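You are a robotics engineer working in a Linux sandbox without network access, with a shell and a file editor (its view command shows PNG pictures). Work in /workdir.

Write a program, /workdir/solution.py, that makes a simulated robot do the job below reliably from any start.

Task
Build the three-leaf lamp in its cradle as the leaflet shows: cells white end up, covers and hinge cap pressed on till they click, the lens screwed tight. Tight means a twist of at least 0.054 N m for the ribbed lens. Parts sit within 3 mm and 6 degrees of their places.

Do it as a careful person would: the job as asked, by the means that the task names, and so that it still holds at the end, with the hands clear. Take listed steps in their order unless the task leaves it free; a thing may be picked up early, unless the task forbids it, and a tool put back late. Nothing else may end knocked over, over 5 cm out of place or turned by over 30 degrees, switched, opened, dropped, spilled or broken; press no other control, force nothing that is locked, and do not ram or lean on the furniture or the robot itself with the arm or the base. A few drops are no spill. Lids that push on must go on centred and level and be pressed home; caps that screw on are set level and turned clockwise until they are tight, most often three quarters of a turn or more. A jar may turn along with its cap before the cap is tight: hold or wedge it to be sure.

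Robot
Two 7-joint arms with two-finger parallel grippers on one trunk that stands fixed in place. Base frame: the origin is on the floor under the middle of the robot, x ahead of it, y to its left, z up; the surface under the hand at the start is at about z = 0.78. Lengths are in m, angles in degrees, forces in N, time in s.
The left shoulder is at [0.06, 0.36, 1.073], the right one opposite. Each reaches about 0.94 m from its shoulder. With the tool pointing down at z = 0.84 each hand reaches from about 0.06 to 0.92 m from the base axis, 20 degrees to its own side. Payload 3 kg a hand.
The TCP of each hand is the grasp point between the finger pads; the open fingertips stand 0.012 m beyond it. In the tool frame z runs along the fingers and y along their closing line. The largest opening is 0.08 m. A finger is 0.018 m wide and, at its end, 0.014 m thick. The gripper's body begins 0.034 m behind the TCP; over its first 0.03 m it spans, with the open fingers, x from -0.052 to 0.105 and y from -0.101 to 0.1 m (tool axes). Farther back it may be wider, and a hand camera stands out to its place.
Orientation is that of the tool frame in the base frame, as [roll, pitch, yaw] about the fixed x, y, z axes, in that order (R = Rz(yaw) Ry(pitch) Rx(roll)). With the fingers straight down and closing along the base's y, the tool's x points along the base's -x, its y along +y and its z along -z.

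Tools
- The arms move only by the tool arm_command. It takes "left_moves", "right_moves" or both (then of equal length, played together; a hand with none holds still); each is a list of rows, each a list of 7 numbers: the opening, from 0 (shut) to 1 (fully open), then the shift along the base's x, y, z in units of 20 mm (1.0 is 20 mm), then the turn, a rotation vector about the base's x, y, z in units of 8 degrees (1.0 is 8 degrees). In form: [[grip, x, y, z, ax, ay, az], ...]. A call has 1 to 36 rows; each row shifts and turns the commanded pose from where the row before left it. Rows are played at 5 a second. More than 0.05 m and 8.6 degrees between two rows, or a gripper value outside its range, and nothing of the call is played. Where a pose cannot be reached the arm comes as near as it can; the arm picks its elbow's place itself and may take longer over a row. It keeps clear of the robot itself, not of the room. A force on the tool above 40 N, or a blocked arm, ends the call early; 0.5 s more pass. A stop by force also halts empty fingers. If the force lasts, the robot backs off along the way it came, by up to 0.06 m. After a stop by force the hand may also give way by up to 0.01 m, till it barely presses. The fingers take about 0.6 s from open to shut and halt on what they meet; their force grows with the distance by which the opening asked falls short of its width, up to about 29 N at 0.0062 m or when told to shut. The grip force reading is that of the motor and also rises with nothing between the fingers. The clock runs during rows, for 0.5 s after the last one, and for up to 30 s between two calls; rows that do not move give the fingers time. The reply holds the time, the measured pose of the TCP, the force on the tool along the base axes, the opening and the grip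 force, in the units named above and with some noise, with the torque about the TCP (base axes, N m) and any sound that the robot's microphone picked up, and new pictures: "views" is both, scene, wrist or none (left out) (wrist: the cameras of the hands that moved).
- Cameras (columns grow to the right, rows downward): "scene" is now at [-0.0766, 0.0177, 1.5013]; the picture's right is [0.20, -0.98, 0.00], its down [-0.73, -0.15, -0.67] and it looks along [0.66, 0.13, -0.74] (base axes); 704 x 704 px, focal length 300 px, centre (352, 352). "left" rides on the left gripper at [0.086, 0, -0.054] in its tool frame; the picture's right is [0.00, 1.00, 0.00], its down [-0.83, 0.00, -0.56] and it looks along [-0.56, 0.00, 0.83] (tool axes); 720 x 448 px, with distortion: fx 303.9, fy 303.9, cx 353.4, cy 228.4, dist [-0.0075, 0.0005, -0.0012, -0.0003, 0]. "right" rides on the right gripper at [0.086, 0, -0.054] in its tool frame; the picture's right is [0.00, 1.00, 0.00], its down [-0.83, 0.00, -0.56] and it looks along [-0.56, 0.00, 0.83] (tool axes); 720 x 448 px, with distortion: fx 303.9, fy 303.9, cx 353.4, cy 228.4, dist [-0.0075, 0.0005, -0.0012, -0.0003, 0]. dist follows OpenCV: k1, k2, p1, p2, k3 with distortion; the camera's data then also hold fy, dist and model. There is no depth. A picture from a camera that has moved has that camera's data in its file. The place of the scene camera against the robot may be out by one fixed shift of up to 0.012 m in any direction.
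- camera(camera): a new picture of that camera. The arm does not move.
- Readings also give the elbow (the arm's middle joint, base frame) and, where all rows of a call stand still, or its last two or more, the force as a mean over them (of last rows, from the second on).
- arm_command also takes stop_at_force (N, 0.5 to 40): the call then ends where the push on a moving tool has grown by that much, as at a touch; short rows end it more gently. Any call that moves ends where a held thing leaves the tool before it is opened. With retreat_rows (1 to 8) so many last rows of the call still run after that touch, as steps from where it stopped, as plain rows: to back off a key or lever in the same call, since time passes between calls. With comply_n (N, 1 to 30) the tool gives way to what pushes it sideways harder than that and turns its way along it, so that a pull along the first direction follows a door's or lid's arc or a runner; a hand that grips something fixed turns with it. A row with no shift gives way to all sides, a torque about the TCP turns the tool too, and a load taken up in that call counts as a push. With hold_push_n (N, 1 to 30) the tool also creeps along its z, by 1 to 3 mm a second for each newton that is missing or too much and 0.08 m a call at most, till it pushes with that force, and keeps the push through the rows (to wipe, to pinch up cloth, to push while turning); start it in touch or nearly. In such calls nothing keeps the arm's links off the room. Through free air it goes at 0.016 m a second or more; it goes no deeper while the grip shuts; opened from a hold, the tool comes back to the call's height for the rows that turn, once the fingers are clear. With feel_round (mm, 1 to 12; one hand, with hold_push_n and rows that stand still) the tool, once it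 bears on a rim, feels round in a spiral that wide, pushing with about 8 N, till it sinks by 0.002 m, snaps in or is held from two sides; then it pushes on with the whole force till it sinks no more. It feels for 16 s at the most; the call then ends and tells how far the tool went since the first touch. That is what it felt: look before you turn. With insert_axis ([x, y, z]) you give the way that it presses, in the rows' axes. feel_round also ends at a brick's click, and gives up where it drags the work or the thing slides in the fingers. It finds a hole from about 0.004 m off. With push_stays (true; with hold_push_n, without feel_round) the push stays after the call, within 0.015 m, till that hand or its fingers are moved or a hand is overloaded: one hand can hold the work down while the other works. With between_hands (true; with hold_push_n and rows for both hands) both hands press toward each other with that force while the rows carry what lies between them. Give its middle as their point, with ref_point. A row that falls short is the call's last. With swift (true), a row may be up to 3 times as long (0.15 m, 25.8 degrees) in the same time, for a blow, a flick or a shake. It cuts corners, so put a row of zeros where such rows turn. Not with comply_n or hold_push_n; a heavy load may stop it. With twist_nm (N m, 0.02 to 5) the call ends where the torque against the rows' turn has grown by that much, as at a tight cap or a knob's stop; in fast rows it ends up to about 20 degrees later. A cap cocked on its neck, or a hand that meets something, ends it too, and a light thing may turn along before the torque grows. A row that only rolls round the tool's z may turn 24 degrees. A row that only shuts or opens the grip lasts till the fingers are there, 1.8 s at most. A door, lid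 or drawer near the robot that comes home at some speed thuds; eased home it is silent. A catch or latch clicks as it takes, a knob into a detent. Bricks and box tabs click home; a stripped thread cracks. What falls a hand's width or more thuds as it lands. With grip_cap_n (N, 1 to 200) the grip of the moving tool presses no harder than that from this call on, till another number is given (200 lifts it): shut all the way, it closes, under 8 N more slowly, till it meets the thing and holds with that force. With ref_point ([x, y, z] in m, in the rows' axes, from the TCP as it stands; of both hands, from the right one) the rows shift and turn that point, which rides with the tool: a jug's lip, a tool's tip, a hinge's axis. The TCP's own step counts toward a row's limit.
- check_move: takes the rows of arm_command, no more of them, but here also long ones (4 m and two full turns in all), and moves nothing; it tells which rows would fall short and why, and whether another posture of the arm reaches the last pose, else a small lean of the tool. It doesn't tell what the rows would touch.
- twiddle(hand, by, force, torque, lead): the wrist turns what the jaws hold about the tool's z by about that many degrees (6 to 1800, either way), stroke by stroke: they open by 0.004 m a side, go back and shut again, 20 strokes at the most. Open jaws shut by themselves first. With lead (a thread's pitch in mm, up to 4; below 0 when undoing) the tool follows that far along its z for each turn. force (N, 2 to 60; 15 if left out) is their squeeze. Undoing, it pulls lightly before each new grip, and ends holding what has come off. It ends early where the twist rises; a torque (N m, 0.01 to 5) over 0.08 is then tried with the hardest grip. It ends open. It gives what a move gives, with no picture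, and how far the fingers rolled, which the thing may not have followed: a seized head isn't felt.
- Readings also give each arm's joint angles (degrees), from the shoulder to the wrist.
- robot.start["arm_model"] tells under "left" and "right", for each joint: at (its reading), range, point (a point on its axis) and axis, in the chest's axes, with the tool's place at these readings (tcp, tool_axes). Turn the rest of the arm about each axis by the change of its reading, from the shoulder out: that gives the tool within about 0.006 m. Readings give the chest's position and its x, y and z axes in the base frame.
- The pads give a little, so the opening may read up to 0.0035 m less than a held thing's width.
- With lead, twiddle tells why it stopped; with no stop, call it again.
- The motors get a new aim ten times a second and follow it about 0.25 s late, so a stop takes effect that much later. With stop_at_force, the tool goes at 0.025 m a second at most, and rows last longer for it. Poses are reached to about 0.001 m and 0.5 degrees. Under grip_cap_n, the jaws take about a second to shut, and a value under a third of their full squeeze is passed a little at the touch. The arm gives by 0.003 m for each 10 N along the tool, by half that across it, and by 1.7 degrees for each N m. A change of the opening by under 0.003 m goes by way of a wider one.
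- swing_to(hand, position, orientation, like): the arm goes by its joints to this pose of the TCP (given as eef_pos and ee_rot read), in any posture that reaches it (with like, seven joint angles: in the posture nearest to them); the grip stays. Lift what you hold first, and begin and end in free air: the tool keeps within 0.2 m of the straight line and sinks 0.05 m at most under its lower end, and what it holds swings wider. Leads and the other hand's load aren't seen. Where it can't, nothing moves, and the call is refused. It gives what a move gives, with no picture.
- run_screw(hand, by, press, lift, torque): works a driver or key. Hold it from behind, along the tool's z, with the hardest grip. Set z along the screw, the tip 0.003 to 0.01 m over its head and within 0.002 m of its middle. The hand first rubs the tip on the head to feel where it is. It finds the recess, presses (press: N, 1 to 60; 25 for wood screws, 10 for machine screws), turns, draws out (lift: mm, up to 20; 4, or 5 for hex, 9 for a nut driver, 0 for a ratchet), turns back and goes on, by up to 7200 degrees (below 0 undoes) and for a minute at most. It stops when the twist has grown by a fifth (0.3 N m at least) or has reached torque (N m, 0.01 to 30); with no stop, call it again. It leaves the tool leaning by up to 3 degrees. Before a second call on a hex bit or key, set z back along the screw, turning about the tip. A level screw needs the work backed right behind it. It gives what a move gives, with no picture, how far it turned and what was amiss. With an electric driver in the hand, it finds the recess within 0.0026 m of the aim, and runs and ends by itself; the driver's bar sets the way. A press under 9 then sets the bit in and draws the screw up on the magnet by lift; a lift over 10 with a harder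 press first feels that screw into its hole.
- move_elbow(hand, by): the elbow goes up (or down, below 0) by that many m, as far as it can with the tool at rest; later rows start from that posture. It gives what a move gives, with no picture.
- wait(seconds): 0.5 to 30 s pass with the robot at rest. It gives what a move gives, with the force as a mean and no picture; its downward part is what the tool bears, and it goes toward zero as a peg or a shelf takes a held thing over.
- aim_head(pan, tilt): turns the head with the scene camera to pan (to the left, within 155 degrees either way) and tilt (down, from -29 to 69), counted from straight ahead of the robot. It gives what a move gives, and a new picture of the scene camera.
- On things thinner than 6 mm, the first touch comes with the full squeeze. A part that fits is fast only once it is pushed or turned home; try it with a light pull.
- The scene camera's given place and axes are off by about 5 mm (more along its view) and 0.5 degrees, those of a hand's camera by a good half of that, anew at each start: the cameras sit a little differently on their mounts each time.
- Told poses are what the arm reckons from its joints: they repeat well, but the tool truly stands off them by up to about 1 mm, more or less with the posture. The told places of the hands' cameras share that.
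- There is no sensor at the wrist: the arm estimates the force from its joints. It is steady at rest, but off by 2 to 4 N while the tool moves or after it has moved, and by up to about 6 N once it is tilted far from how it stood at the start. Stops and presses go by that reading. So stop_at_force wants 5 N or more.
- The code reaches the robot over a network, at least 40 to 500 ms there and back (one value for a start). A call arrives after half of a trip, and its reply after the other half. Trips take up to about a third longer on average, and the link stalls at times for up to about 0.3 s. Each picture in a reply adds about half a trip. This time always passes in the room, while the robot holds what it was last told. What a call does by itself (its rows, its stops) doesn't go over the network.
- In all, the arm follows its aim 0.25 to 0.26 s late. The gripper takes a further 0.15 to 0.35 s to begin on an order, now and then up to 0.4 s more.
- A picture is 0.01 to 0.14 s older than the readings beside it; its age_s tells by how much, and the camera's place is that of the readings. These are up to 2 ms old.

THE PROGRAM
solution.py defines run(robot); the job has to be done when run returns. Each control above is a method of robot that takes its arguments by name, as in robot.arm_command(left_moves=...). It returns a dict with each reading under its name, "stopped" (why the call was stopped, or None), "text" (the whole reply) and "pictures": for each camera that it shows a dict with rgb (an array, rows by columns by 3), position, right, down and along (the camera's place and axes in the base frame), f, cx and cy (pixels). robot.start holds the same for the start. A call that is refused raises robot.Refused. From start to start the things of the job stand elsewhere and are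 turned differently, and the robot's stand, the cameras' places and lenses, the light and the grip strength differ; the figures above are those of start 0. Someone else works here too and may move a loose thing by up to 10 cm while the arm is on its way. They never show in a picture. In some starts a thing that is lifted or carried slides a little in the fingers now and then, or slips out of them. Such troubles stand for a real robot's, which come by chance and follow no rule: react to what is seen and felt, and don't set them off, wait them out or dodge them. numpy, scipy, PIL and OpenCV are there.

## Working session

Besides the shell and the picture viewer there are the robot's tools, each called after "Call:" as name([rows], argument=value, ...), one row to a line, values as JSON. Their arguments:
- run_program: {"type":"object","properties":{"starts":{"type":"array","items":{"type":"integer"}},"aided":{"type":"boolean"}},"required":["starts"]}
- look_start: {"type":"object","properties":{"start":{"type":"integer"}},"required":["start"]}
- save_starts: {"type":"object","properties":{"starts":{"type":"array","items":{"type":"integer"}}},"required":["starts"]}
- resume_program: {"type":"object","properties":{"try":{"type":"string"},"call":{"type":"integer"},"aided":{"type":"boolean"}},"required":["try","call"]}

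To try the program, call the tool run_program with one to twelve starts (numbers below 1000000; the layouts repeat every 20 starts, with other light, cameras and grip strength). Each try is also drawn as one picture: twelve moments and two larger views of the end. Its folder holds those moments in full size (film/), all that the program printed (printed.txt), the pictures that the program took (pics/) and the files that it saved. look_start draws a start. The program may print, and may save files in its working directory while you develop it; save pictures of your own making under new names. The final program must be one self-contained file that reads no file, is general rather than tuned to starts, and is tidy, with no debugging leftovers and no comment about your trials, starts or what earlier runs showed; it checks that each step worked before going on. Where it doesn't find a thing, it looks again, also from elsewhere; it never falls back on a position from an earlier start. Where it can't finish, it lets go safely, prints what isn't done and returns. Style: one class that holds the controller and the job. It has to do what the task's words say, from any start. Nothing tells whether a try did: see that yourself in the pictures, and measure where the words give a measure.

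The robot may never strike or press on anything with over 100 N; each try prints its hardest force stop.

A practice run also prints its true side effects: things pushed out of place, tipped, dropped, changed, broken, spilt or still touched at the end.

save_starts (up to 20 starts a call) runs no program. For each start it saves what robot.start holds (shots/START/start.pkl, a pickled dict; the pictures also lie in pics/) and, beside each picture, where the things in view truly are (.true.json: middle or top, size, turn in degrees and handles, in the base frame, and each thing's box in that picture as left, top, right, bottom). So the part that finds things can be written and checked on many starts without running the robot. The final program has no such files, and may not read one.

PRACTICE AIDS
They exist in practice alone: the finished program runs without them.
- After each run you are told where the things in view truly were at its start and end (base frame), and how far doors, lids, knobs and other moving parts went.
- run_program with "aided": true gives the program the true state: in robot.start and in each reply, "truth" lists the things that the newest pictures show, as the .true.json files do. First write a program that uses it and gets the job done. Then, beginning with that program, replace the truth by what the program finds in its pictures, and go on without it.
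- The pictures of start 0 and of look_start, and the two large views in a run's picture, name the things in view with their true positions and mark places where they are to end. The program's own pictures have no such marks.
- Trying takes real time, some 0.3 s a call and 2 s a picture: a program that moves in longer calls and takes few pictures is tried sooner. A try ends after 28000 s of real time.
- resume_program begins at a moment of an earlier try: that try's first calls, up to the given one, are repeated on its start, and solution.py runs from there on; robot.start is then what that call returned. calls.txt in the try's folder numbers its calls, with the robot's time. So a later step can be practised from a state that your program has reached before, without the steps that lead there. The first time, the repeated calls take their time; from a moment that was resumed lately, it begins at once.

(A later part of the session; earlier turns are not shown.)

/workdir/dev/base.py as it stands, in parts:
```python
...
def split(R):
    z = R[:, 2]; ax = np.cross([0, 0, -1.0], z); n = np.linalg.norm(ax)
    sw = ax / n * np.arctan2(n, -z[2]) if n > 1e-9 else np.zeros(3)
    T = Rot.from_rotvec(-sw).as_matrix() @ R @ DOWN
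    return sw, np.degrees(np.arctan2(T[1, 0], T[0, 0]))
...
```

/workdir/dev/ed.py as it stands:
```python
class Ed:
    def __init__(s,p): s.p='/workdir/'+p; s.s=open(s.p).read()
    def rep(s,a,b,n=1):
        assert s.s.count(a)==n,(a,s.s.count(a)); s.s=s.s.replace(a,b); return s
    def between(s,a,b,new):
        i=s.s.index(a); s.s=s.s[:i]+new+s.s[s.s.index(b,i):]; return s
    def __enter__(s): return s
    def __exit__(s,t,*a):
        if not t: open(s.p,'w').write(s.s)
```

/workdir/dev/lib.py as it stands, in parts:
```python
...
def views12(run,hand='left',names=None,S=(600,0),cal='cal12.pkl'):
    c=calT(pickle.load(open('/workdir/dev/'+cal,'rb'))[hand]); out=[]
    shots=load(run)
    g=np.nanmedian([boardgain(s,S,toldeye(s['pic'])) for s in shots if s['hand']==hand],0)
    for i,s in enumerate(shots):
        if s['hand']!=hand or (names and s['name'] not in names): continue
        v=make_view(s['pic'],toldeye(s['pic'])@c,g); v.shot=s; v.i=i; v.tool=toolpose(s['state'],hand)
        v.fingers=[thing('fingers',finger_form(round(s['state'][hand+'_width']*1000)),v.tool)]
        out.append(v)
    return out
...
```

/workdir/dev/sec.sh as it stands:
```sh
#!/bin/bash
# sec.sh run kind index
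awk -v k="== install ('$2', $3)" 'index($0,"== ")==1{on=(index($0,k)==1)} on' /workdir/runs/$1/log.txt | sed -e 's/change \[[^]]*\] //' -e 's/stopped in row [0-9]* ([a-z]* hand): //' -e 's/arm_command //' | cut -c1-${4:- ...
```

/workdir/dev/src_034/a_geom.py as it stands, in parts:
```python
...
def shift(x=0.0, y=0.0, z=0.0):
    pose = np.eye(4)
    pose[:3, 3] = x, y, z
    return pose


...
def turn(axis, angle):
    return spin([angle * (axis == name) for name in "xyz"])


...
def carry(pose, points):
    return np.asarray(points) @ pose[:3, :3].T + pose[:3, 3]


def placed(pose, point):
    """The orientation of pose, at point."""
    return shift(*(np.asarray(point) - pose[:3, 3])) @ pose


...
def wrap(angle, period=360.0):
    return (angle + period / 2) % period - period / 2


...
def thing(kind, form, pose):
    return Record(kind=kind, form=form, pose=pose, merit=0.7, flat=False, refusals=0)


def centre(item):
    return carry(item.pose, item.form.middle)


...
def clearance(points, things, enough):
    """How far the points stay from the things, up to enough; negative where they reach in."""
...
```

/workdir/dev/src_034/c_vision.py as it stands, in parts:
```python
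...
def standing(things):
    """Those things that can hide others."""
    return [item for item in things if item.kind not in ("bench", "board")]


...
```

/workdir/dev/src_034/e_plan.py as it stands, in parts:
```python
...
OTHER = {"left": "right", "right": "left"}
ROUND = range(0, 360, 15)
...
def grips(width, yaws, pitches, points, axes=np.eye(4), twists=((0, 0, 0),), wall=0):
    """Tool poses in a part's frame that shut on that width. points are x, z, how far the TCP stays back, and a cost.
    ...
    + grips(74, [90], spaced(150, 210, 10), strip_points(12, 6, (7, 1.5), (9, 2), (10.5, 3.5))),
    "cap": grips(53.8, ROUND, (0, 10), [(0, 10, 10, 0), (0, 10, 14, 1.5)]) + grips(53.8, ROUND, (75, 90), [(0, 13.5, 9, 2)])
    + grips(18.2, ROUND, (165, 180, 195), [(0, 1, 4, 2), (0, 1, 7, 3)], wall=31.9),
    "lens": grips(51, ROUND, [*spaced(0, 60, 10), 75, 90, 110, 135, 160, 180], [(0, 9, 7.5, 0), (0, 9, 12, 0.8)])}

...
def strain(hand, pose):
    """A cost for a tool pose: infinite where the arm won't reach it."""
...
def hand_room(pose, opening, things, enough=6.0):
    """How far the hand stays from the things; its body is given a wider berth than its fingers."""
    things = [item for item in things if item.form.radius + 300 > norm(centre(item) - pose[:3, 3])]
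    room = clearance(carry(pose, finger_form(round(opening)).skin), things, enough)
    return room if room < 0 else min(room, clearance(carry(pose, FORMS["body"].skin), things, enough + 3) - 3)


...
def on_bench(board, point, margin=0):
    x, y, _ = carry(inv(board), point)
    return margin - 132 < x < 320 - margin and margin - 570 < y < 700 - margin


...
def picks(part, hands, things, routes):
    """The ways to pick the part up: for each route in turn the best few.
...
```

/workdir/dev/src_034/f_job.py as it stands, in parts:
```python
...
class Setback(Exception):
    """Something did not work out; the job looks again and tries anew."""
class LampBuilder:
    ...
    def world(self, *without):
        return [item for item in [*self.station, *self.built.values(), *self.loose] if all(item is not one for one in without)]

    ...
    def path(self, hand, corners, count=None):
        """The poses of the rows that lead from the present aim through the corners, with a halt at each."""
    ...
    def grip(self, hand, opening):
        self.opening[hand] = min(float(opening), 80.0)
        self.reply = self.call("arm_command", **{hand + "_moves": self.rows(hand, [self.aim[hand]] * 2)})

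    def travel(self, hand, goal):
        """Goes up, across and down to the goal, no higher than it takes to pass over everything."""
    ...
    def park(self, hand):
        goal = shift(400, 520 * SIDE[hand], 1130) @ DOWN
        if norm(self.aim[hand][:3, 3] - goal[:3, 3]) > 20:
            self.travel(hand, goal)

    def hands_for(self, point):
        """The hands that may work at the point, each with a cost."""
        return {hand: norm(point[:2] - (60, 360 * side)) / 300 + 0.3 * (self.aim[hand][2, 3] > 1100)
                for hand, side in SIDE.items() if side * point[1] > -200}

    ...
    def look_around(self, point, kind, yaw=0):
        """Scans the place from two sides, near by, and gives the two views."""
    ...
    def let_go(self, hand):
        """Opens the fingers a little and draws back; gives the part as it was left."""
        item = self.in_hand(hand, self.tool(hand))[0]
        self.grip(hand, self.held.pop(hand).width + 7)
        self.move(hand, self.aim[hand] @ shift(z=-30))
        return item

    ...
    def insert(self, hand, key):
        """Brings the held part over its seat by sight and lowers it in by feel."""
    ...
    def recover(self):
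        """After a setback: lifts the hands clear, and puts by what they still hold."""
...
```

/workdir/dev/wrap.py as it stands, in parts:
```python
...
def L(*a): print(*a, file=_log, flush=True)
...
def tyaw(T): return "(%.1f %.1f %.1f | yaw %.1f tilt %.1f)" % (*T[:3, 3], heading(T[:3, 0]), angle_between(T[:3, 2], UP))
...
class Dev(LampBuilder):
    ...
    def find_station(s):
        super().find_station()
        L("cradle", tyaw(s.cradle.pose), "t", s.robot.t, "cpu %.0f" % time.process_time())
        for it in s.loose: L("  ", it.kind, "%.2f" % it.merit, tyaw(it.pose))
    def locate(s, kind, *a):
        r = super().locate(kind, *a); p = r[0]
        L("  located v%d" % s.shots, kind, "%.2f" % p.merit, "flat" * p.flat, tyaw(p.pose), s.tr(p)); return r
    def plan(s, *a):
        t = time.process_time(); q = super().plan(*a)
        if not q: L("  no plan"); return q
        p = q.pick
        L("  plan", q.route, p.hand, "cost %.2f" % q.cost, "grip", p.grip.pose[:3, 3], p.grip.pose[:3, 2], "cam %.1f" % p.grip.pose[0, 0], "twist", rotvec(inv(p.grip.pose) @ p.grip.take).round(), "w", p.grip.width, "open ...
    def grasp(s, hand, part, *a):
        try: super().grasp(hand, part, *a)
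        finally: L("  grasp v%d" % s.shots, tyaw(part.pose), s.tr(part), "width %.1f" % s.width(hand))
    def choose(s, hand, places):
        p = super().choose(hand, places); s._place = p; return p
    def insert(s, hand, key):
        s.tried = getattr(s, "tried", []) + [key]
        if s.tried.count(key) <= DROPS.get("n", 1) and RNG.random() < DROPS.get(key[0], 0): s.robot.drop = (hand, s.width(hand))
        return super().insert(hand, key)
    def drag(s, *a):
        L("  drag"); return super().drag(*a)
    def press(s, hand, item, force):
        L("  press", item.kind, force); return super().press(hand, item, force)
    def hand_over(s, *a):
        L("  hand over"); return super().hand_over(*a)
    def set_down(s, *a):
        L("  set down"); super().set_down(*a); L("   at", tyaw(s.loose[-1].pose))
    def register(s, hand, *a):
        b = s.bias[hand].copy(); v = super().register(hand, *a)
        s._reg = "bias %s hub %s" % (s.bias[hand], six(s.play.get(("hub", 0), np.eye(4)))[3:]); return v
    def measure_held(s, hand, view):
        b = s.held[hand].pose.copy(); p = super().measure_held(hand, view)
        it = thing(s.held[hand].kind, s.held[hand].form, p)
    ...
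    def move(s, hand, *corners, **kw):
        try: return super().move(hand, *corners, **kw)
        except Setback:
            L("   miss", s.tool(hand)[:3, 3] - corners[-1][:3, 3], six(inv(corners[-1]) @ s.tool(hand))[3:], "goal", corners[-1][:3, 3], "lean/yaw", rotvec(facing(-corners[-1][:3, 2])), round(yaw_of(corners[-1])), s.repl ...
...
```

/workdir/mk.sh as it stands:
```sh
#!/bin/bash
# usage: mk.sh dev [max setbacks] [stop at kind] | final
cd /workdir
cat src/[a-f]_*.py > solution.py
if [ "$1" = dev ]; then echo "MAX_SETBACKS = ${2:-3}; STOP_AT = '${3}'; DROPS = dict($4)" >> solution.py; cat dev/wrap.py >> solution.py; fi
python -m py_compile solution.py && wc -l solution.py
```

```bash
cd /workdir/dev; cat > /tmp/e2.py <<'E'
import sys; sys.path.insert(0,'/workdir/dev')
from ed import Ed
with Ed('src/e_plan.py') as e:
    e.rep('''    "cap": grips(53.8, ROUND, (0, 10), [(0, 10, 10, 0), (0, 10, 14, 1.5)]) + grips(53.8, ROUND, (75, 90), [(0, 13.5, 9, 2)])
''','''    "cap": grips(53.8, ROUND, (0, 10), [(0, 10, 10, 0), (0, 10, 14, 1.5)]) + grips(53.8, ROUND, (75, 90), [(0, 13.5, 9, 2)])
    + grips(53.8, ROUND, (25, 40, 52, 62), [(0, 17, 4.5, 2)])
''')
E
python /tmp/e2.py; time python mc.py 100 cap; dev/sec.sh 2>/dev/null; cd ..; for r in 028_start18 030_start24 031_start48; do grep -B2 -A7 "^  drag" runs/$r/log.txt | cut -c1-170 | head -22; echo; done
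```

```text
cap {(False, 'direct'): 96, (False, 'NONE'): 1, (False, 'drag'): 3} max t 5
    [(9, 'NONE', [127, 60]), (17, 'drag', [116, 62]), (66, 'drag', [48, 52]), (84, 'drag', [127, 65])]
  located v95 strip 1.00  (436.1 231.2 786.9 | yaw -73.7 tilt 170.7) e-t [-0.5  0.   0.3] y-74.0 t171
  no plan
  drag
   #281 arm_command left [437.4 231.7 801. ] F [0.2, -2.1, 0.6] w 0.0 stop: stopped in row 1 (left hand): F heard: None
   #282 arm_command left [337.2 231.7 798.9] F [1.2, 0.2, -0.2] w 0.0 stop: None heard: None
   miss [ 25.  -31.9  -0.6] [-16.8  -1.4 109. ] goal [302.4 276.8 930. ] lean/yaw [0. 0. 0.] 0 [69.4, -51.1, -52.5, 173.8, -66.2, 57.1, -36.7] [-0.3, -3.0, -0.4] w 79.9
   miss [ 25.  -31.9  -0.6] [-16.8  -1.4 109. ] goal [302.4 276.8 930. ] lean/yaw [0. 0. 0.] 0 [69.4, -51.1, -52.5, 173.8, -66.2, 57.1, -36.7] [-0.3, -3.0, -0.4] w 79.9
  SETBACK the left hand did not get where it was sent (None) call 285 v 95
== install ('strip', 2) call 287 t 559.8 cpu 76 v 95 snaps 0
   miss [-0.1  0.1  8.5] [-0.1  0.2  0. ] goal [302.4 276.8 930. ] lean/yaw [0. 0. 0.] 0 [67.7, -72.6, -63.0, 173.7, -61.2, 75.7, 61.9] [-0.7, -2.3, 1.5] w 79.9

  located v136 strip 1.20 flat (646.1 -165.5 787.9 | yaw 154.3 tilt 0.0) e-t [ 0.1 -0.5 -0.5] y154.0 t0
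  no plan
  drag
   #435 arm_command right [ 646.7 -164.6  805.8] F [0.9, -2.5, -0.2] w 0.0 stop: stopped in row 1 (right hand): F heard: None
   #436 arm_command right [ 686.4 -165.4  802.7] F [-1.6, -1.2, 1.7] w 0.0 stop: None heard: None
  located v138 strip 1.22 flat (658.2 -165.4 787.9 | yaw 154.0 tilt 0.0) e-t [ 0.2 -0.4 -0.5] y154.0 t0
  no plan
  drag
   #444 arm_command right [ 658.9 -164.9  805.9] F [-1.4, -0.2, 0.1] w 0.0 stop: stopped in row 1 (right hand): F heard: None
   #445 arm_command right [ 699.3 -164.8  803.3] F [-1.0, -1.3, 0.7] w 0.0 stop: None heard: None
  located v140 strip 1.02  (673.8 -165.2 789.0 | yaw 154.3 tilt 2.7) e-t [-1.1 -0.1  0.6] y154.0 t0
  no plan
  drag
   #453 arm_command right [ 675.1 -165.1  805.9] F [-0.2, 0.1, 2.0] w 0.0 stop: stopped in row 1 (right hand): F heard: None
   #454 arm_command right [ 641.3 -184.3  805.5] F [2.0, 1.2, 4.0] w 0.0 stop: None heard: None
  located v142 strip 1.24 flat (658.0 -176.6 787.7 | yaw 153.8 tilt 0.0) e-t [ 1.  -0.6 -0.7] y154.0 t0
  plan direct right cost 11.28 grip [-0.   0.  13.8] [ 0.  0. -1.] cam -1.0 twist [0. 0. 0.] w 12 open 26 drop 9.6 cpu 0
   #464 arm_command right [ 658.4 -176.1  802.2] F [-1.5, -0.7, 0.9] w 0.0257 stop: stopped in row 2 (right hand): F heard: None
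  grasp v143 (657.0 -176.2 788.3 | yaw 153.8 tilt 0.1) e-t [ 0.  -0.2 -0.1] y154.0 t0 width 10.9
  FORCED 6 [ 600.9 -145.6  911.3]
--
  located v147 strip 1.21 flat (622.9 -159.2 787.6 | yaw 120.3 tilt 0.0) e-t [-0.1 -0.2 -0.8] y120.0 t0

  located v19 hub 0.70  (781.1 339.6 788.0 | yaw 14.1 tilt 61.5) e-t [ 3.4 -2.7  5.8] y-161.0 t62
  no plan
  drag
   #46 arm_command left [798.5 311.2 859.1] F [-1.1, -0.1, 0.7] w 0.0 stop: None heard: None
   #47 arm_command left [798.3 351.6 836.2] F [-0.4, -0.4, 0.9] w 0.0 stop: None heard: None
  located v23 hub 0.89  (781.4 340.0 788.2 | yaw 33.4 tilt 62.4) e-t [ 2.8 -1.8  5.6] y-161.0 t63
  no plan
  drag
   #59 arm_command left [799.8 311.8 856.9] F [-1.0, 0.4, 0.5] w 0.0 stop: None heard: None
   #60 arm_command left [729.4 312.2 824.7] F [0.0, -0.6, 0.1] w 0.0 stop: None heard: None
  located v27 hub 0.68  (778.4 338.7 788.4 | yaw 8.0 tilt 61.8) e-t [ 1.1 -3.   6.1] y-160.0 t62
  no plan
  drag
   #72 arm_command left [791.4 307.7 865.2] F [-0.6, 0.4, 0.1] w 0.0 stop: stopped in row 2 (left hand): F heard: None
   #73 arm_command left [730.6 342.9 828.2] F [-0.8, 0.7, -0.3] w 0.0 stop: None heard: None
  located v31 hub 0.67  (779.5 338.5 787.2 | yaw 4.9 tilt 61.4) e-t [ 1.9 -3.1  5.1] y-160.0 t62
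  no plan
  drag
   #85 arm_command left [792.3 308.1 864.7] F [-0.5, -1.0, -1.1] w 0.0 stop: stopped in row 2 (left hand): F heard: None
   #86 arm_command left [731.9 343.8 827.9] F [-1.6, 0.4, -0.5] w 0.0 stop: None heard: None
  SETBACK no good grip on the hub is to be had call 87 v 31
== install ('hub', 0) call 89 t 200.9 cpu 54 v 31 snaps 0

real	3m18.889s
user	6m31.335s
sys	0m0.247s
```

```bash
cd /workdir/dev; cat > /tmp/e3.py <<'E'
import sys; sys.path.insert(0,'/workdir/dev')
from ed import Ed
with Ed('dev/wrap.py') as e:
    e.rep('''        for it in s.loose: L("  ", it.kind, "%.2f" % it.merit, tyaw(it.pose))
''','''        for it in s.loose: L("  ", it.kind, "%.2f" % it.merit, tyaw(it.pose))
        old, new = [], []
        for kind in str(DROPS.get("stage", "")).split():
            try: a, b = s.stage(kind); old.append(a); new.append(b)
            except Setback as e: L("  staging failed", kind, e); s.recover()
        s.loose = [i for i in s.loose if all(i is not b for b in new)] + old
    def stage(s, kind):
        c = [p for p in s.loose if p.kind == kind and p.flat and not hasattr(p, "staged")]
        if not c: raise Setback("none")
        p0 = c[int(RNG.integers(len(c)))]; views = s.look_around(centre(p0), kind)
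        part = min((p for p in s.loose if p.kind == kind), key=lambda p: norm(centre(p) - centre(p0))); others = s.world(part)
        q = next((q for q in picks(part, s.hands_for(centre(part)), others, [("x", lambda *a: Record(cost=0))]) if q.pick.grip.plain), None)
        if not q: raise Setback("no grip")
        hand, pick, found = q.pick.hand, q.pick, []
        for _ in range(400):
            a, d = RNG.uniform(0, 360), RNG.uniform(30, 100); xy = part.pose[:2, 3] + d * np.array([np.cos(np.radians(a)), np.sin(np.radians(a))])
            x, y, _ = carry(inv(s.cradle.pose), np.r_[xy, 788])
            if not on_bench(s.cradle.pose, np.r_[xy, 788], 40): continue
            pose = shift(*xy, s.cradle.pose[2, 3] + 1) @ turn("z", RNG.uniform(-80, 80)) @ placed(part.pose, (0, 0, 0))
            gap = clearance(carry(pose, part.form.skin), [t for t in standing(others) if t.kind != "rails"], 60)
            up = next((u for u in range(0, 40, 3) if hand_room(shift(z=u) @ pose @ pick.grip.pose, pick.grip.width + 14, others) > 2), None)
            if gap > 6 and up is not None and strain(hand, pose @ pick.grip.pose) < 3:
                found.append((gap, shift(z=up) @ pose))
                if len(found) >= DROPS.get("tight", 3): break
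        if not found: raise Setback("no spot")
        pose = min(found, key=lambda f: f[0])[1]; before = thing(kind, part.form, part.pose); before.merit, before.flat = part.merit, part.flat
        s.park(OTHER[hand]); s.opening[hand] = pick.opening; s.travel(hand, pick.pose @ shift(z=-45)); s.grasp(hand, part, pick.grip, views)
        s.move(hand, shift(z=45) @ s.aim[hand]); s.travel(hand, shift(z=45) @ pose @ pick.grip.pose); s.move(hand, pose @ pick.grip.pose, force=8)
        it = s.let_go(hand); it.staged = True; s.loose.append(it); s.move(hand, shift(z=60) @ s.aim[hand])
        L("  STAGED", kind, carry(inv(s.cradle.pose), pose[:3, 3]), "v", s.shots); return before, it
''')
E
python /tmp/e3.py; cd ..; ./mk.sh dev 8 '' 'stage="cap lens cover leaf hub",tight=4'
```

```text
1951 solution.py
```

Call:
run_program(starts=[61,64,67,70,71,73], aided=true)

```text
start 61: the program ran to its end; ended at 966 s after 505 calls; force stops 0; side effects: none; picture: runs/035_start61/film.png
truly, at the start (base frame, m): orange hub middle [0.739, 0.21, 0.825], turned -70.0 degrees; purple cell middle [0.603, 0.245, 0.813], turned -90.0 degrees; grey leaf middle [0.634, 0.314, 0.794], turned -16.0 degrees; light strip middle [0.597, -0.205, 0.8], turned -90.0 degrees; purple cell middle [0.603, 0.2, 0.813], turned -90.0 degrees; grey leaf middle [0.675, 0.431, 0.786], turned -133.0 degrees; light strip middle [0.675, -0.205, 0.8], turned -90.0 degrees; purple cell middle [0.627, 0.143, 0.813], turned -19.0 degrees; grey leaf middle [0.778, 0.32, 0.794], turned -145.0 degrees; light strip middle [0.753, -0.205, 0.8], turned -90.0 degrees; opal cover middle [0.564, -0.321, 0.794], turned -20.0 degrees; opal cover middle [0.675, -0.322, 0.794], turned -90.0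 degrees; opal cover middle [0.703, -0.466, 0.786], turned 123.0 degrees; orange hinge cap middle [0.743, 0.096, 0.801], turned -90.0 degrees; ribbed lens middle [0.743, -0.092, 0.801], turned -90.0 degrees; lamp cradle middle [0.672, 0.0, 0.825], turned -90.0 degrees
truly, at the end (base frame, m): orange hub middle [0.648, 0.006, 0.833], turned 30.0 degrees; grey leaf middle [0.612, -0.067, 0.864], turned -120.0 degrees; grey leaf middle [0.731, 0.0, 0.863], turned -1.0 degrees; grey leaf middle [0.612, 0.07, 0.863], turned 121.0 degrees; opal cover middle [0.738, 0.0, 0.872], turned -1.0 degrees; opal cover middle [0.608, 0.076, 0.872], turned -59.0 degrees; opal cover middle [0.608, -0.073, 0.873], turned 60.0 degrees; orange hinge cap middle [0.652, 0.002, 0.883], turned -97.0 degrees; ribbed lens middle [0.652, 0.002, 0.902], turned -64.0 degrees; battery middle [0.588, -0.63, 0.793], turned -4.0 degrees; driver board middle [0.609, -0.65, 0.786], turned to -0.0 degrees (shut 0.0, open 170.0); driver board middle [0.662, -0.632, 0.786], turned to -0.0 degrees (shut 0.0, open 170.0)
truly, parts that move: battery lead turns from 0 (shut) to 110 (open) degrees: -0 at the start, -0 to -0 on the way, -0 at the end; driver board turns from 0 (shut) to 170 (open) degrees: -0 at the start, -0 to -0 on the way, -0 at the end; green press button slides from 0 (shut) to 5 (open) mm: -0 at the start, -0 to -0 on the way, -0 at the end; driver board turns from 0 (shut) to 170 (open) degrees: -0 at the start, -0 to -0 on the way, -0 at the end; driver board turns from 0 (shut) to 170 (open) degrees: -0 at the start, -0 to -0 on the way, -0 at the end
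the lamp is built

start 64: the program ran to its end; ended at 767 s after 492 calls; force stops 0; side effects: none; picture: runs/035_start64/film.png
truly, at the start (base frame, m): orange hub middle [0.628, 0.16, 0.825], turned -86.0 degrees; purple cell middle [0.637, 0.25, 0.813], turned -156.0 degrees; grey leaf middle [0.497, 0.315, 0.793], turned -74.0 degrees; light strip middle [0.547, -0.255, 0.8], turned -90.0 degrees; purple cell middle [0.553, 0.15, 0.813], turned -90.0 degrees; grey leaf middle [0.657, 0.387, 0.786], turned 2.0 degrees; light strip middle [0.625, -0.255, 0.8], turned -90.0 degrees; purple cell middle [0.553, 0.105, 0.813], turned -90.0 degrees; grey leaf middle [0.773, 0.304, 0.792], turned -41.0 degrees; light strip middle [0.703, -0.255, 0.8], turned -90.0 degrees; opal cover middle [0.57, -0.505, 0.786], turned 150.0 degrees; opal cover middle [0.714, -0.351, 0.794], turned 87.0 degrees; opal cover middle [0.747, -0.444, 0.791], turned 166.0 degrees; orange hinge cap middle [0.693, 0.046, 0.801], turned -90.0 degrees; ribbed lens middle [0.521, -0.372, 0.801], turned -60.0 degrees; lamp cradle middle [0.622, -0.05, 0.825], turned -90.0 degrees
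truly, at the end (base frame, m): orange hub middle [0.598, -0.044, 0.833], turned 30.0 degrees; grey leaf middle [0.562, 0.02, 0.863], turned 120.0 degrees; grey leaf middle [0.681, -0.05, 0.863], turned 0.0 degrees; grey leaf middle [0.561, -0.118, 0.863], turned -120.0 degrees; opal cover middle [0.687, -0.05, 0.872], turned 0.0 degrees; opal cover middle [0.558, -0.123, 0.872], turned 60.0 degrees; opal cover middle [0.558, 0.026, 0.872], turned -60.0 degrees; orange hinge cap middle [0.601, -0.05, 0.881], turned -31.0 degrees; ribbed lens middle [0.601, -0.05, 0.901], turned 1.0 degrees; battery middle [0.538, -0.68, 0.793], turned -4.0 degrees; driver board middle [0.559, -0.7, 0.786], turned to -0.0 degrees (shut 0.0, open 170.0); driver board middle [0.612, -0.682, 0.786], turned to -0.0 degrees (shut 0.0, open 170.0)
truly, parts that move: green press button slides from 0 (shut) to 5 (open) mm: -0 at the start, -0 to -0 on the way, -0 at the end; battery lead turns from 0 (shut) to 110 (open) degrees: -0 at the start, -0 to -0 on the way, -0 at the end; driver board turns from 0 (shut) to 170 (open) degrees: -0 at the start, -0 to -0 on the way, -0 at the end; driver board turns from 0 (shut) to 170 (open) degrees: -0 at the start, -0 to -0 on the way, -0 at the end; driver board turns from 0 (shut) to 170 (open) degrees: -0 at the start, -0 to -0 on the way, -0 at the end
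the lamp is built

start 67: the program ran to its end; ended at 1031 s after 527 calls; force stops 0; side effects: none; picture: runs/035_start67/film.png
truly, at the start (base frame, m): orange hub middle [0.639, 0.16, 0.825], turned -70.0 degrees; purple cell middle [0.503, 0.195, 0.813], turned -90.0 degrees; grey leaf middle [0.477, 0.326, 0.794], turned -129.0 degrees; light strip middle [0.497, -0.255, 0.8], turned -90.0 degrees; purple cell middle [0.503, 0.15, 0.813], turned -90.0 degrees; grey leaf middle [0.585, 0.328, 0.794], turned -73.0 degrees; light strip middle [0.575, -0.255, 0.8], turned -90.0 degrees; purple cell middle [0.535, 0.099, 0.813], turned 118.0 degrees; grey leaf middle [0.678, 0.332, 0.794], turned -102.0 degrees; light strip middle [0.653, -0.255, 0.8], turned -90.0 degrees; opal cover middle [0.459, -0.371, 0.794], turned -5.0 degrees; opal cover middle [0.617, -0.504, 0.786], turned 167.0 degrees; opal cover middle [0.721, -0.336, 0.791], turned -18.0 degrees; orange hinge cap middle [0.643, 0.046, 0.801], turned -90.0 degrees; ribbed lens middle [0.558, -0.424, 0.801], turned -54.0 degrees; lamp cradle middle [0.572, -0.05, 0.825], turned -90.0 degrees
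truly, at the end (base frame, m): orange hub middle [0.558, -0.05, 0.833], turned -89.0 degrees; grey leaf middle [0.63, -0.05, 0.863], turned 0.0 degrees; grey leaf middle [0.511, -0.119, 0.863], turned -120.0 degrees; grey leaf middle [0.511, 0.019, 0.863], turned 120.0 degrees; opal cover middle [0.637, -0.05, 0.872], turned 0.0 degrees; opal cover middle [0.508, 0.025, 0.872], turned -60.0 degrees; opal cover middle [0.508, -0.124, 0.872], turned 61.0 degrees; orange hinge cap middle [0.551, -0.05, 0.881], turned 24.0 degrees; ribbed lens middle [0.551, -0.05, 0.901], turned 22.0 degrees; battery middle [0.488, -0.681, 0.793], turned -4.0 degrees; driver board middle [0.509, -0.7, 0.786], turned to -0.0 degrees (shut 0.0, open 170.0); driver board middle [0.562, -0.682, 0.786], turned to -0.0 degrees (shut 0.0, open 170.0); battery middle [0.587, -0.704, 0.793], turned 174.0 degrees
truly, parts that move: battery lead turns from 0 (shut) to 110 (open) degrees: -0 at the start, -0 to -0 on the way, -0 at the end; driver board turns from 0 (shut) to 170 (open) degrees: -0 at the start, -0 to -0 on the way, -0 at the end; green press button slides from 0 (shut) to 5 (open) mm: -0 at the start, -0 to -0 on the way, -0 at the end; driver board turns from 0 (shut) to 170 (open) degrees: -0 at the start, -0 to -0 on the way, -0 at the end; driver board turns from 0 (shut) to 170 (open) degrees: -0 at the start, -0 to -0 on the way, -0 at the end
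setback: the cover is not where it was
the lamp is built

start 70: the program ran to its end; ended at 846 s after 476 calls; force stops 0; side effects: none; picture: runs/035_start70/film.png
truly, at the start (base frame, m): orange hub middle [0.6, 0.154, 0.825], turned -107.0 degrees; purple cell middle [0.62, 0.258, 0.813], turned -143.0 degrees; grey leaf middle [0.466, 0.336, 0.794], turned -61.0 degrees; light strip middle [0.497, -0.255, 0.8], turned -90.0 degrees; purple cell middle [0.503, 0.15, 0.813], turned -90.0 degrees; grey leaf middle [0.575, 0.265, 0.794], turned 90.0 degrees; light strip middle [0.575, -0.255, 0.8], turned -90.0 degrees; purple cell middle [0.503, 0.105, 0.813], turned -90.0 degrees; grey leaf middle [0.697, 0.267, 0.794], turned 33.0 degrees; light strip middle [0.653, -0.255, 0.8], turned -90.0 degrees; opal cover middle [0.501, -0.442, 0.792], turned -32.0 degrees; opal cover middle [0.596, -0.443, 0.793], turned 68.0 degrees; opal cover middle [0.704, -0.444, 0.79], turned 8.0 degrees; orange hinge cap middle [0.643, 0.046, 0.801], turned -90.0 degrees; ribbed lens middle [0.643, -0.142, 0.801], turned -90.0 degrees; lamp cradle middle [0.572, -0.05, 0.825], turned -90.0 degrees
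truly, at the end (base frame, m): orange hub middle [0.547, -0.045, 0.833], turned 31.0 degrees; grey leaf middle [0.511, 0.019, 0.863], turned 119.0 degrees; light strip middle [0.508, 0.025, 0.862], turned -60.0 degrees; purple cell middle [0.536, -0.05, 0.857], turned -133.0 degrees; grey leaf middle [0.63, -0.05, 0.863], turned 0.0 degrees; light strip middle [0.638, -0.05, 0.862], turned 179.0 degrees; purple cell middle [0.559, -0.062, 0.857], turned -69.0 degrees; grey leaf middle [0.511, -0.119, 0.863], turned -120.0 degrees; light strip middle [0.508, -0.124, 0.862], turned -121.0 degrees; opal cover middle [0.637, -0.05, 0.872], turned 0.0 degrees; opal cover middle [0.508, 0.025, 0.872], turned 119.0 degrees; opal cover middle [0.508, -0.124, 0.872], turned 59.0 degrees; orange hinge cap middle [0.551, -0.05, 0.881], turned -21.0 degrees; ribbed lens middle [0.551, -0.05, 0.901], turned -133.0 degrees; battery middle [0.488, -0.681, 0.793], turned -4.0 degrees; driver board middle [0.509, -0.7, 0.786], turned to -0.0 degrees (shut 0.0, open 170.0)
truly, parts that move: battery lead turns from 0 (shut) to 110 (open) degrees: -0 at the start, -0 to -0 on the way, -0 at the end; green press button slides from 0 (shut) to 5 (open) mm: -0 at the start, -0 to -0 on the way, -0 at the end; driver board turns from 0 (shut) to 170 (open) degrees: -0 at the start, -0 to -0 on the way, -0 at the end
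the lamp is built

start 71: the program ran to its end; ended at 951 s after 490 calls; force stops 1, the hardest at 42 N; side effects: none; picture: runs/035_start71/film.png
truly, at the start (base frame, m): orange hub middle [0.589, 0.26, 0.825], turned -70.0 degrees; purple cell middle [0.401, 0.506, 0.805], turned -140.0 degrees; grey leaf middle [0.697, 0.472, 0.787], turned -7.0 degrees; light strip middle [0.447, -0.155, 0.8], turned -90.0 degrees; purple cell middle [0.453, 0.25, 0.813], turned -90.0 degrees; grey leaf middle [0.48, 0.396, 0.794], turned 98.0 degrees; light strip middle [0.525, -0.155, 0.8], turned -90.0 degrees; purple cell middle [0.488, 0.194, 0.813], turned 17.0 degrees; grey leaf middle [0.603, 0.365, 0.794], turned 90.0 degrees; light strip middle [0.603, -0.155, 0.8], turned -90.0 degrees; opal cover middle [0.486, -0.361, 0.791], turned 87.0 degrees; opal cover middle [0.672, -0.257, 0.791], turned -154.0 degrees; opal cover middle [0.652, -0.387, 0.786], turned 165.0 degrees; orange hinge cap middle [0.593, 0.146, 0.801], turned -90.0 degrees; ribbed lens middle [0.593, -0.042, 0.801], turned -90.0 degrees; lamp leaflet middle [0.757, 0.062, 0.913], turned -90.0 degrees
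truly, at the end (base frame, m): orange hub middle [0.508, 0.05, 0.833], turned -90.0 degrees; grey leaf middle [0.462, 0.119, 0.863], turned 120.0 degrees; grey leaf middle [0.581, 0.049, 0.863], turned -1.0 degrees; grey leaf middle [0.462, -0.018, 0.863], turned -120.0 degrees; opal cover middle [0.458, -0.024, 0.872], turned 60.0 degrees; opal cover middle [0.587, 0.049, 0.872], turned 179.0 degrees; opal cover middle [0.459, 0.125, 0.872], turned -60.0 degrees; orange hinge cap middle [0.502, 0.05, 0.881], turned -15.0 degrees; ribbed lens middle [0.502, 0.05, 0.901], turned -129.0 degrees; battery middle [0.438, -0.581, 0.793], turned -4.0 degrees; driver board middle [0.459, -0.6, 0.786], turned to -0.0 degrees (shut 0.0, open 170.0); driver board middle [0.512, -0.582, 0.786], turned to -0.0 degrees (shut 0.0, open 170.0); battery middle [0.537, -0.604, 0.793], turned 174.0 degrees; driver board middle [0.431, -0.698, 0.786], turned to -0.0 degrees (shut 0.0, open 170.0); battery middle [0.459, -0.716, 0.793], turned -173.0 degrees; battery middle [0.513, -0.692, 0.793], turned 9.0 degrees
truly, parts that move: battery lead turns from 0 (shut) to 110 (open) degrees: -0 at the start, -0 to -0 on the way, -0 at the end; green press button slides from 0 (shut) to 5 (open) mm: -0 at the start, -0 to -0 on the way, -0 at the end; driver board turns from 0 (shut) to 170 (open) degrees: -0 at the start, -0 to -0 on the way, -0 at the end; driver board turns from 0 (shut) to 170 (open) degrees: -0 at the start, -0 to -0 on the way, -0 at the end; driver board turns from 0 (shut) to 170 (open) degrees: -0 at the start, -0 to -0 on the way, -0 at the end; driver board turns from 0 (shut) to 170 (open) degrees: -0 at the start, -0 to -0 on the way, -0 at the end
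the lamp is built

start 73: the program ran to its end; ended at 894 s after 547 calls; force stops 1, the hardest at 40 N; side effects: none; picture: runs/035_start73/film.png
truly, at the start (base frame, m): orange hub middle [0.693, 0.359, 0.817], turned 119.0 degrees; purple cell middle [0.453, 0.245, 0.813], turned -90.0 degrees; grey leaf middle [0.411, 0.288, 0.794], turned -91.0 degrees; light strip middle [0.447, -0.205, 0.8], turned -90.0 degrees; purple cell middle [0.453, 0.2, 0.813], turned -90.0 degrees; grey leaf middle [0.502, 0.312, 0.794], turned 23.0 degrees; light strip middle [0.525, -0.205, 0.8], turned -90.0 degrees; purple cell middle [0.453, 0.155, 0.813], turned -90.0 degrees; grey leaf middle [0.603, 0.315, 0.794], turned 90.0 degrees; light strip middle [0.603, -0.205, 0.8], turned -90.0 degrees; opal cover middle [0.432, -0.304, 0.794], turned 2.0 degrees; opal cover middle [0.55, -0.368, 0.794], turned -1.0 degrees; opal cover middle [0.683, -0.362, 0.791], turned 160.0 degrees; orange hinge cap middle [0.593, 0.096, 0.801], turned -90.0 degrees; ribbed lens middle [0.593, -0.092, 0.801], turned -90.0 degrees; press ram middle [0.876, -0.446, 1.079], slid to 0.0 (shut 0.0, open 0.105)
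truly, at the end (base frame, m): orange hub middle [0.508, 0.0, 0.834], turned -88.0 degrees; grey leaf middle [0.581, 0.0, 0.863], turned -1.0 degrees; grey leaf middle [0.461, 0.069, 0.863], turned 120.0 degrees; grey leaf middle [0.462, -0.069, 0.863], turned -121.0 degrees; opal cover middle [0.587, 0.0, 0.872], turned 0.0 degrees; opal cover middle [0.458, 0.074, 0.872], turned 120.0 degrees; opal cover middle [0.459, -0.075, 0.872], turned -121.0 degrees; orange hinge cap middle [0.501, 0.0, 0.881], turned -35.0 degrees; ribbed lens middle [0.501, 0.0, 0.901], turned -104.0 degrees; battery middle [0.438, -0.63, 0.793], turned -4.0 degrees; driver board middle [0.459, -0.65, 0.786], turned to -0.0 degrees (shut 0.0, open 170.0); driver board middle [0.512, -0.632, 0.786], turned to -0.0 degrees (shut 0.0, open 170.0); battery middle [0.537, -0.654, 0.793], turned 174.0 degrees; battery middle [0.601, -0.63, 0.793], turned 3.0 degrees; driver board middle [0.577, -0.652, 0.786], turned to 0.0 degrees (shut 0.0, open 170.0); driver board middle [0.432, -0.748, 0.786], turned to -0.0 degrees (shut 0.0, open 170.0)
truly, parts that move: press ram slides from 0 (shut) to 105 (open) mm: 0 at the start, 0 to 0 on the way, 0 at the end; battery lead turns from 0 (shut) to 110 (open) degrees: -0 at the start, -0 to -0 on the way, -0 at the end; green press button slides from 0 (shut) to 5 (open) mm: -0 at the start, -0 to -0 on the way, -0 at the end; driver board turns from 0 (shut) to 170 (open) degrees: -0 at the start, -0 to -0 on the way, -0 at the end; driver board turns from 0 (shut) to 170 (open) degrees: -0 at the start, -0 to -0 on the way, -0 at the end; driver board turns from 0 (shut) to 170 (open) degrees: -0 at the start, -0 to -0 on the way, -0 at the end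; driver board turns from 0 (shut) to 170 (open) degrees: 0 at the start, 0 to 0 on the way, 0 at the end; driver board turns from 0 (shut) to 170 (open) degrees: -0 at the start, -0 to -0 on the way, -0 at the end
setback: no good grip on the cover is to be had
setback: the fingers did not shut on the cover as they should
the lamp is built
```

```bash
cd /workdir; python dev/sum.py 035; grep -h "STAGED\|staging" runs/035_*/log.txt | cut -c1-60 | tr '\n' ';'; echo; grep -n "passed its limit" runs/035_*/log.txt | cut -c1-200; dev/sec.sh 035_start61 cap 0 190; grep -A3 "press cap" runs/035_start61/log.txt | cut -c1-190;  dev/sec.sh 035_start61 lens 0 190; tail -12 runs/035_start61/log.txt | cut -c1-200
```

```text
035_start61 ['leaf,2:no plan', 'leaf,2:drag', 'cap,0:hand over', 'cap,0:press'] SSSS | rolled ['715.0', '3.0'] | worst misfit 2.3 2.1 merit 0.47 end call 505 t 966.1 cpu 129
035_start64 [] SSS_S | rolled ['709.0', '2.0'] | worst misfit 1.2 1.0 merit 0.56 end call 492 t 766.8 cpu 103
035_start67 ['cover,0:SETBACK the cover is not where it was call 365 v 117', 'cap,0:hand over'] SSS_S | rolled ['672.0', '2.0'] | worst misfit 1.7 1.1 merit 0.50 end call 527 t 1031.1 cpu 137
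035_start70 [] SSS_S | rolled ['709.0', '2.0'] | worst misfit 1.1 1.2 merit 0.58 end call 476 t 845.8 cpu 119
035_start71 [] S_SS_S | rolled ['673.0', '3.0'] | worst misfit 1.1 1.0 merit 0.52 end call 490 t 950.5 cpu 124
035_start73 ['cover,2:no plan', 'cover,2:drag', 'cover,2:no plan', 'cover,2:drag', 'cover,2:no plan', 'cover,2:drag', 'cover,2:no plan', 'cover,2:drag', 'cover,2:SETBACK no good grip on the cover is to be had call 447 v 14', 'cover,2:SETBACK the fingers did not shut on the cover as they should'] SS_S_S | rolled ['672.0', '2.0'] | worst misfit 1.1 1.0 merit 0.48 end call 547 t 894.0 cpu 154
  STAGED cap [ 84.9 139.3  10. ] v 15;  STAGED lens [ 140.6 -130.6    1. ] v 18;  STAGED cover [  13.7 -414.6    1. ] v 21;  STAGED leaf [ 21.2 249.2  34. ] v 24;  staging failed hub none;  STAGED cap [103.4 144.6  10. ] v 15;  STAGED lens [ -45.1 -296.     1. ] v 18;  STAGED cover [  49.5 -509.5    1. ] v 21;  STAGED leaf [ -2.4 370.2   7. ] v 24;  STAGED hub [103.9 247.4   1. ] v 27;  STAGED cap [ 54.2 146.7  13. ] v 15;  STAGED lens [ -18.3 -344.    13. ] v 18;  STAGED cover [ -15.6 -281.1   22. ] v 21;  STAGED leaf [ 62.9 397.8   1. ] v 24;  STAGED hub [  8.4 197.4  10. ] v 27;  STAGED cap [123.9 127.3  31. ] v 15;  STAGED lens [ 92.8 -58.9  19. ] v 18;  staging failed cover none;  STAGED leaf [  3.2 299.3   1. ] v 21;  STAGED hub [ -6.9 230.3   7. ] v 24;  STAGED cap [60.3 70.7 22. ] v 15;  STAGED lens [ 56.3 -65.6  28. ] v 18;  STAGED cover [ 164.5 -405.     1. ] v 21;  STAGED leaf [ 14.5 364.3   1. ] v 24;  STAGED hub [ 53.7 242.2   1. ] v 27;  STAGED cap [126.6  99.1  22. ] v 15;  STAGED lens [ 76.8 -54.   19. ] v 18;  STAGED cover [ 193.1 -319.9   40. ] v 21;  STAGED leaf [-75.8 317.4  13. ] v 24;  STAGED hub [254.6 351.9   1. ] v 27;
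runs/035_start71/log.txt:175:   #405 arm_command left [459.4 123.2 891. ] F [-1.1, 0.4, 3.3] w 0.0011 stop: stopped in row 2 (left hand): the force on the tool passed its limit at 42 N (the readings h
runs/035_start73/log.txt:197:   #446 arm_command right [ 668.4 -372.7  805.2] F [1.3, 1.4, 0.3] w 0.0 stop: stopped in row 2 (right hand): the force on the tool passed its limit at 40 N (the reading h
== install ('cap', 0) call 426 t 744.9 cpu 111 v 137 snaps 3
  located v139 cap 0.71 flat (747.6 97.3 814.3 | yaw 121.6 tilt 180.0) e-t [0.6 0.3 0.1] y142.0 t180
  plan over left cost 10.13 grip [ 27.6 -16.   -3. ] [0. 0. 1.] cam -0.5 twist [-0.  0.  0.] w 18.2 open 32 drop None cpu 10
   #437 left [768.4 120.1 817.6] F [-0.5, -0.9, -0.5] w 0.0325 stop: None heard: None
  grasp v140 (747.6 96.8 814.8 | yaw 17.0 tilt 179.9) e-t [ 0.6 -0.2  0.7] y142.0 t180 width 16.6
  hand over
   held v141 to place (217.4 -36.7 -10.2 | yaw -43.9 tilt 179.7) e-t [0.  0.2 0.7] y142.0 t180 bias [-0.   0.5  0.2] hub [ 0.6  0.1 -0. ]
   held v142 to place (-38.4 217.9 104.2 | yaw -40.4 tilt 90.0) e-t [0.3 1.5 0.3] y17.0 t90 bias [-0.   0.5  0.2] hub [ 0.6  0.1 -0. ]
   #449 right [406.1 -21.1 970.4] F [6.2, 3.3, -2.1] w 0.0679 stop: None heard: None
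  grasp v143 (399.9 -2.1 970.3 | yaw 20.4 tilt 89.4) e-t [ 0.4 -0.4  0.5] y18.0 t90 width 53.1
   held v144 to place (-0.6 0.0 42.1 | yaw 0.1 tilt 0.5) e-t [-0.1  0.6  0.5] y-95.0 t1 bias [-0.1  0.4 -0.2] hub [ 1.5 -0.  -1. ]
   held v145 to place (-1.0 -0.6 20.0 | yaw -0.8 tilt 1.0) e-t [-0.1  0.   0.4] y-96.0 t2 bias [ 0.1  0.1 -0.2] hub [ 1.5 -0.  -1. ]
   held v146 to place (-0.8 -0.5 17.3 | yaw -0.4 tilt 1.0) e-t [-0.2  0.2  0.7] y-96.0 t1 bias [0.2 0.4 0.1] hub [ 1.5 -0.  -1. ]
   #462 right [650.6  -1.9 894.2] F [0.2, 0.1, 0.1] w 0.0531 stop: None heard: None
   held v147 to place (-0.9 -0.7 5.5 | yaw -0.9 tilt 0.7) e-t [-0.1  0.2  0.9] y-97.0 t1 bias [0.3 0.  0.1] hub [ 1.5 -0.  -1. ]
  inspect v148 0.74 (1.0 1.3 0.9 | yaw 0.2 tilt 1.6) misfit 2.3 2.0 e-t [0.4 0.3 1.3] y-97.0 t0 bias [0.4 0.4 0.2] hub [ 1.5 -0.  -1. ]
  press cap 10
   #469 right [651.    0.3 907.8] F [0.4, -0.6, 1.5] w 0.0 stop: F heard: None
   #470 right [651.1  -0.3 933.1] F [1.4, -0.4, 0.2] w 0.0 stop: None heard: snap
  inspect v150 0.70 (0.8 1.2 1.0 | yaw 0.1 tilt 1.6) misfit 2.1 2.1 e-t [0.3 0.1 1.4] y-97.0 t0 bias [0.3 0.4 0.3] hub [ 1.5 -0.  -1. ]
  press cap 10
   #469 arm_command right [651.    0.3 907.8] F [0.4, -0.6, 1.5] w 0.0 stop: stopped in row 1 (right hand): F heard: None
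   #470 arm_command right [651.1  -0.3 933.1] F [1.4, -0.4, 0.2] w 0.0 stop: None heard: snap
  inspect v150 0.70 (0.8 1.2 1.0 | yaw 0.1 tilt 1.6) misfit 2.1 2.1 e-t [0.3 0.1 1.4] y-97.0 t0 bias [0.3 0.4 0.3] hub [ 1.5 -0.  -1. ]
== install ('lens', 0) call 474 t 846.3 cpu 126 v 150 snaps 4
  located v152 lens 0.90 flat (791.5 -130.1 787.7 | yaw -0.3 tilt 0.0) e-t [ 0.5 -0.1 -0.3] y-149.0 t0
  plan direct right cost 3.11 grip [ 0.  -0.  16.5] [-0.  0. -1.] cam 1.0 twist [0. 0. 0.] w 51 open 65 drop 0 cpu 0
   #483 right [ 791.5 -130.2  804.1] F [0.2, -0.2, -0.5] w 0.065 stop: None heard: None
  grasp v153 (792.1 -129.7 787.7 | yaw 169.3 tilt 0.0) e-t [ 1.1  0.3 -0.3] y-149.0 t0 width 49.9
   held v154 to place (0.7 0.5 32.1 | yaw 0.2 tilt 1.9) e-t [ 0.6  0.5 -0.1] y-65.0 t1 bias [0.3 0.1 0.2] hub [-0.1  0.2  0. ]
   held v155 to place (-2.4 -0.3 9.3 | yaw 1.2 tilt 3.4) e-t [ 0.6  0.7 -0.9] y-64.0 t2 bias [0.3 0.4 0.3] hub [-0.2  0.3  0.4]
   held v156 to place (-2.3 -0.7 7.4 | yaw 1.2 tilt 2.0) e-t [ 0.1  0.5 -0.7] y-64.0 t3 bias [-0.1  0.3  0.2] hub [-0.   0.1  0.8]
   #493 right [651.4  -0.8 909.8] F [-1.1, 0.2, 1.0] w 0.0499 stop: F heard: None
   held v157 to place (-1.2 -0.3 0.6 | yaw 1.6 tilt 3.8) e-t [ 0.4  0.9 -0.6] y-63.0 t1 bias [-0.1  0.2  0.1] hub [-0.   0.1  0.8]
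  inspect v158 0.78 (-0.7 -0.6 0.2 | yaw -0.0 tilt 0.1) misfit 0.9 0.2 e-t [-0.2  0.1 -0.7] y-63.0 t0 bias [0.2 0.4 0.2] hub [-0.   0.1  0.8]
   #493 arm_command right [651.4  -0.8 909.8] F [-1.1, 0.2, 1.0] w 0.0499 stop: stopped in row 2 (right hand): F heard: None
   held v157 change [-0.4  0.   0.2 -0.2  2.4  0.1] to place (-1.2 -0.3 0.6 | yaw 1.6 tilt 3.8) e-t [ 0.4  0.9 -0.6] y-63.0 t1 bias [-0.1  0.2  0.1] hub [-0.   0.1  0.8]
  inspect v158 0.78 (-0.7 -0.6 0.2 | yaw -0.0 tilt 0.1) misfit 0.9 0.2 e-t [-0.2  0.1 -0.7] y-63.0 t0 bias [0.2 0.4 0.2] hub [-0.   0.1  0.8]
== screw_lens () call 498 t 880.2 cpu 129 v 158 snaps 4
   #502 twiddle right [651.1   0.3 905.5] F [-0.1, -0.1, -0.1] w 0.0643 stop: the twist at the wrist rose to the torque asked for heard: None
      ['time_s: 946.1', 'fingers rolled: 715.0', 'strokes: 7', 'stopped: the twist at the wrist rose to the torque asked for'] [0.11, -0.07, -0.08]
   #503 twiddle right [651.2   0.2 905.5] F [0.7, -0.4, 1.0] w 0.0645 stop: the twist at the wrist rose to the torque asked for heard: None
      ['time_s: 958.9', 'fingers rolled: 3.0', 'strokes: 2', 'stopped: the twist at the wrist rose to the torque asked for'] [0.01, 0.04, -0.14]
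== park left call 504 t 960.9 cpu 129 v 159 snaps 4
== park right call 504 t 960.9 cpu 129 v 159 snaps 4
final [] real 1000
end call 505 t 966.1 cpu 129
```

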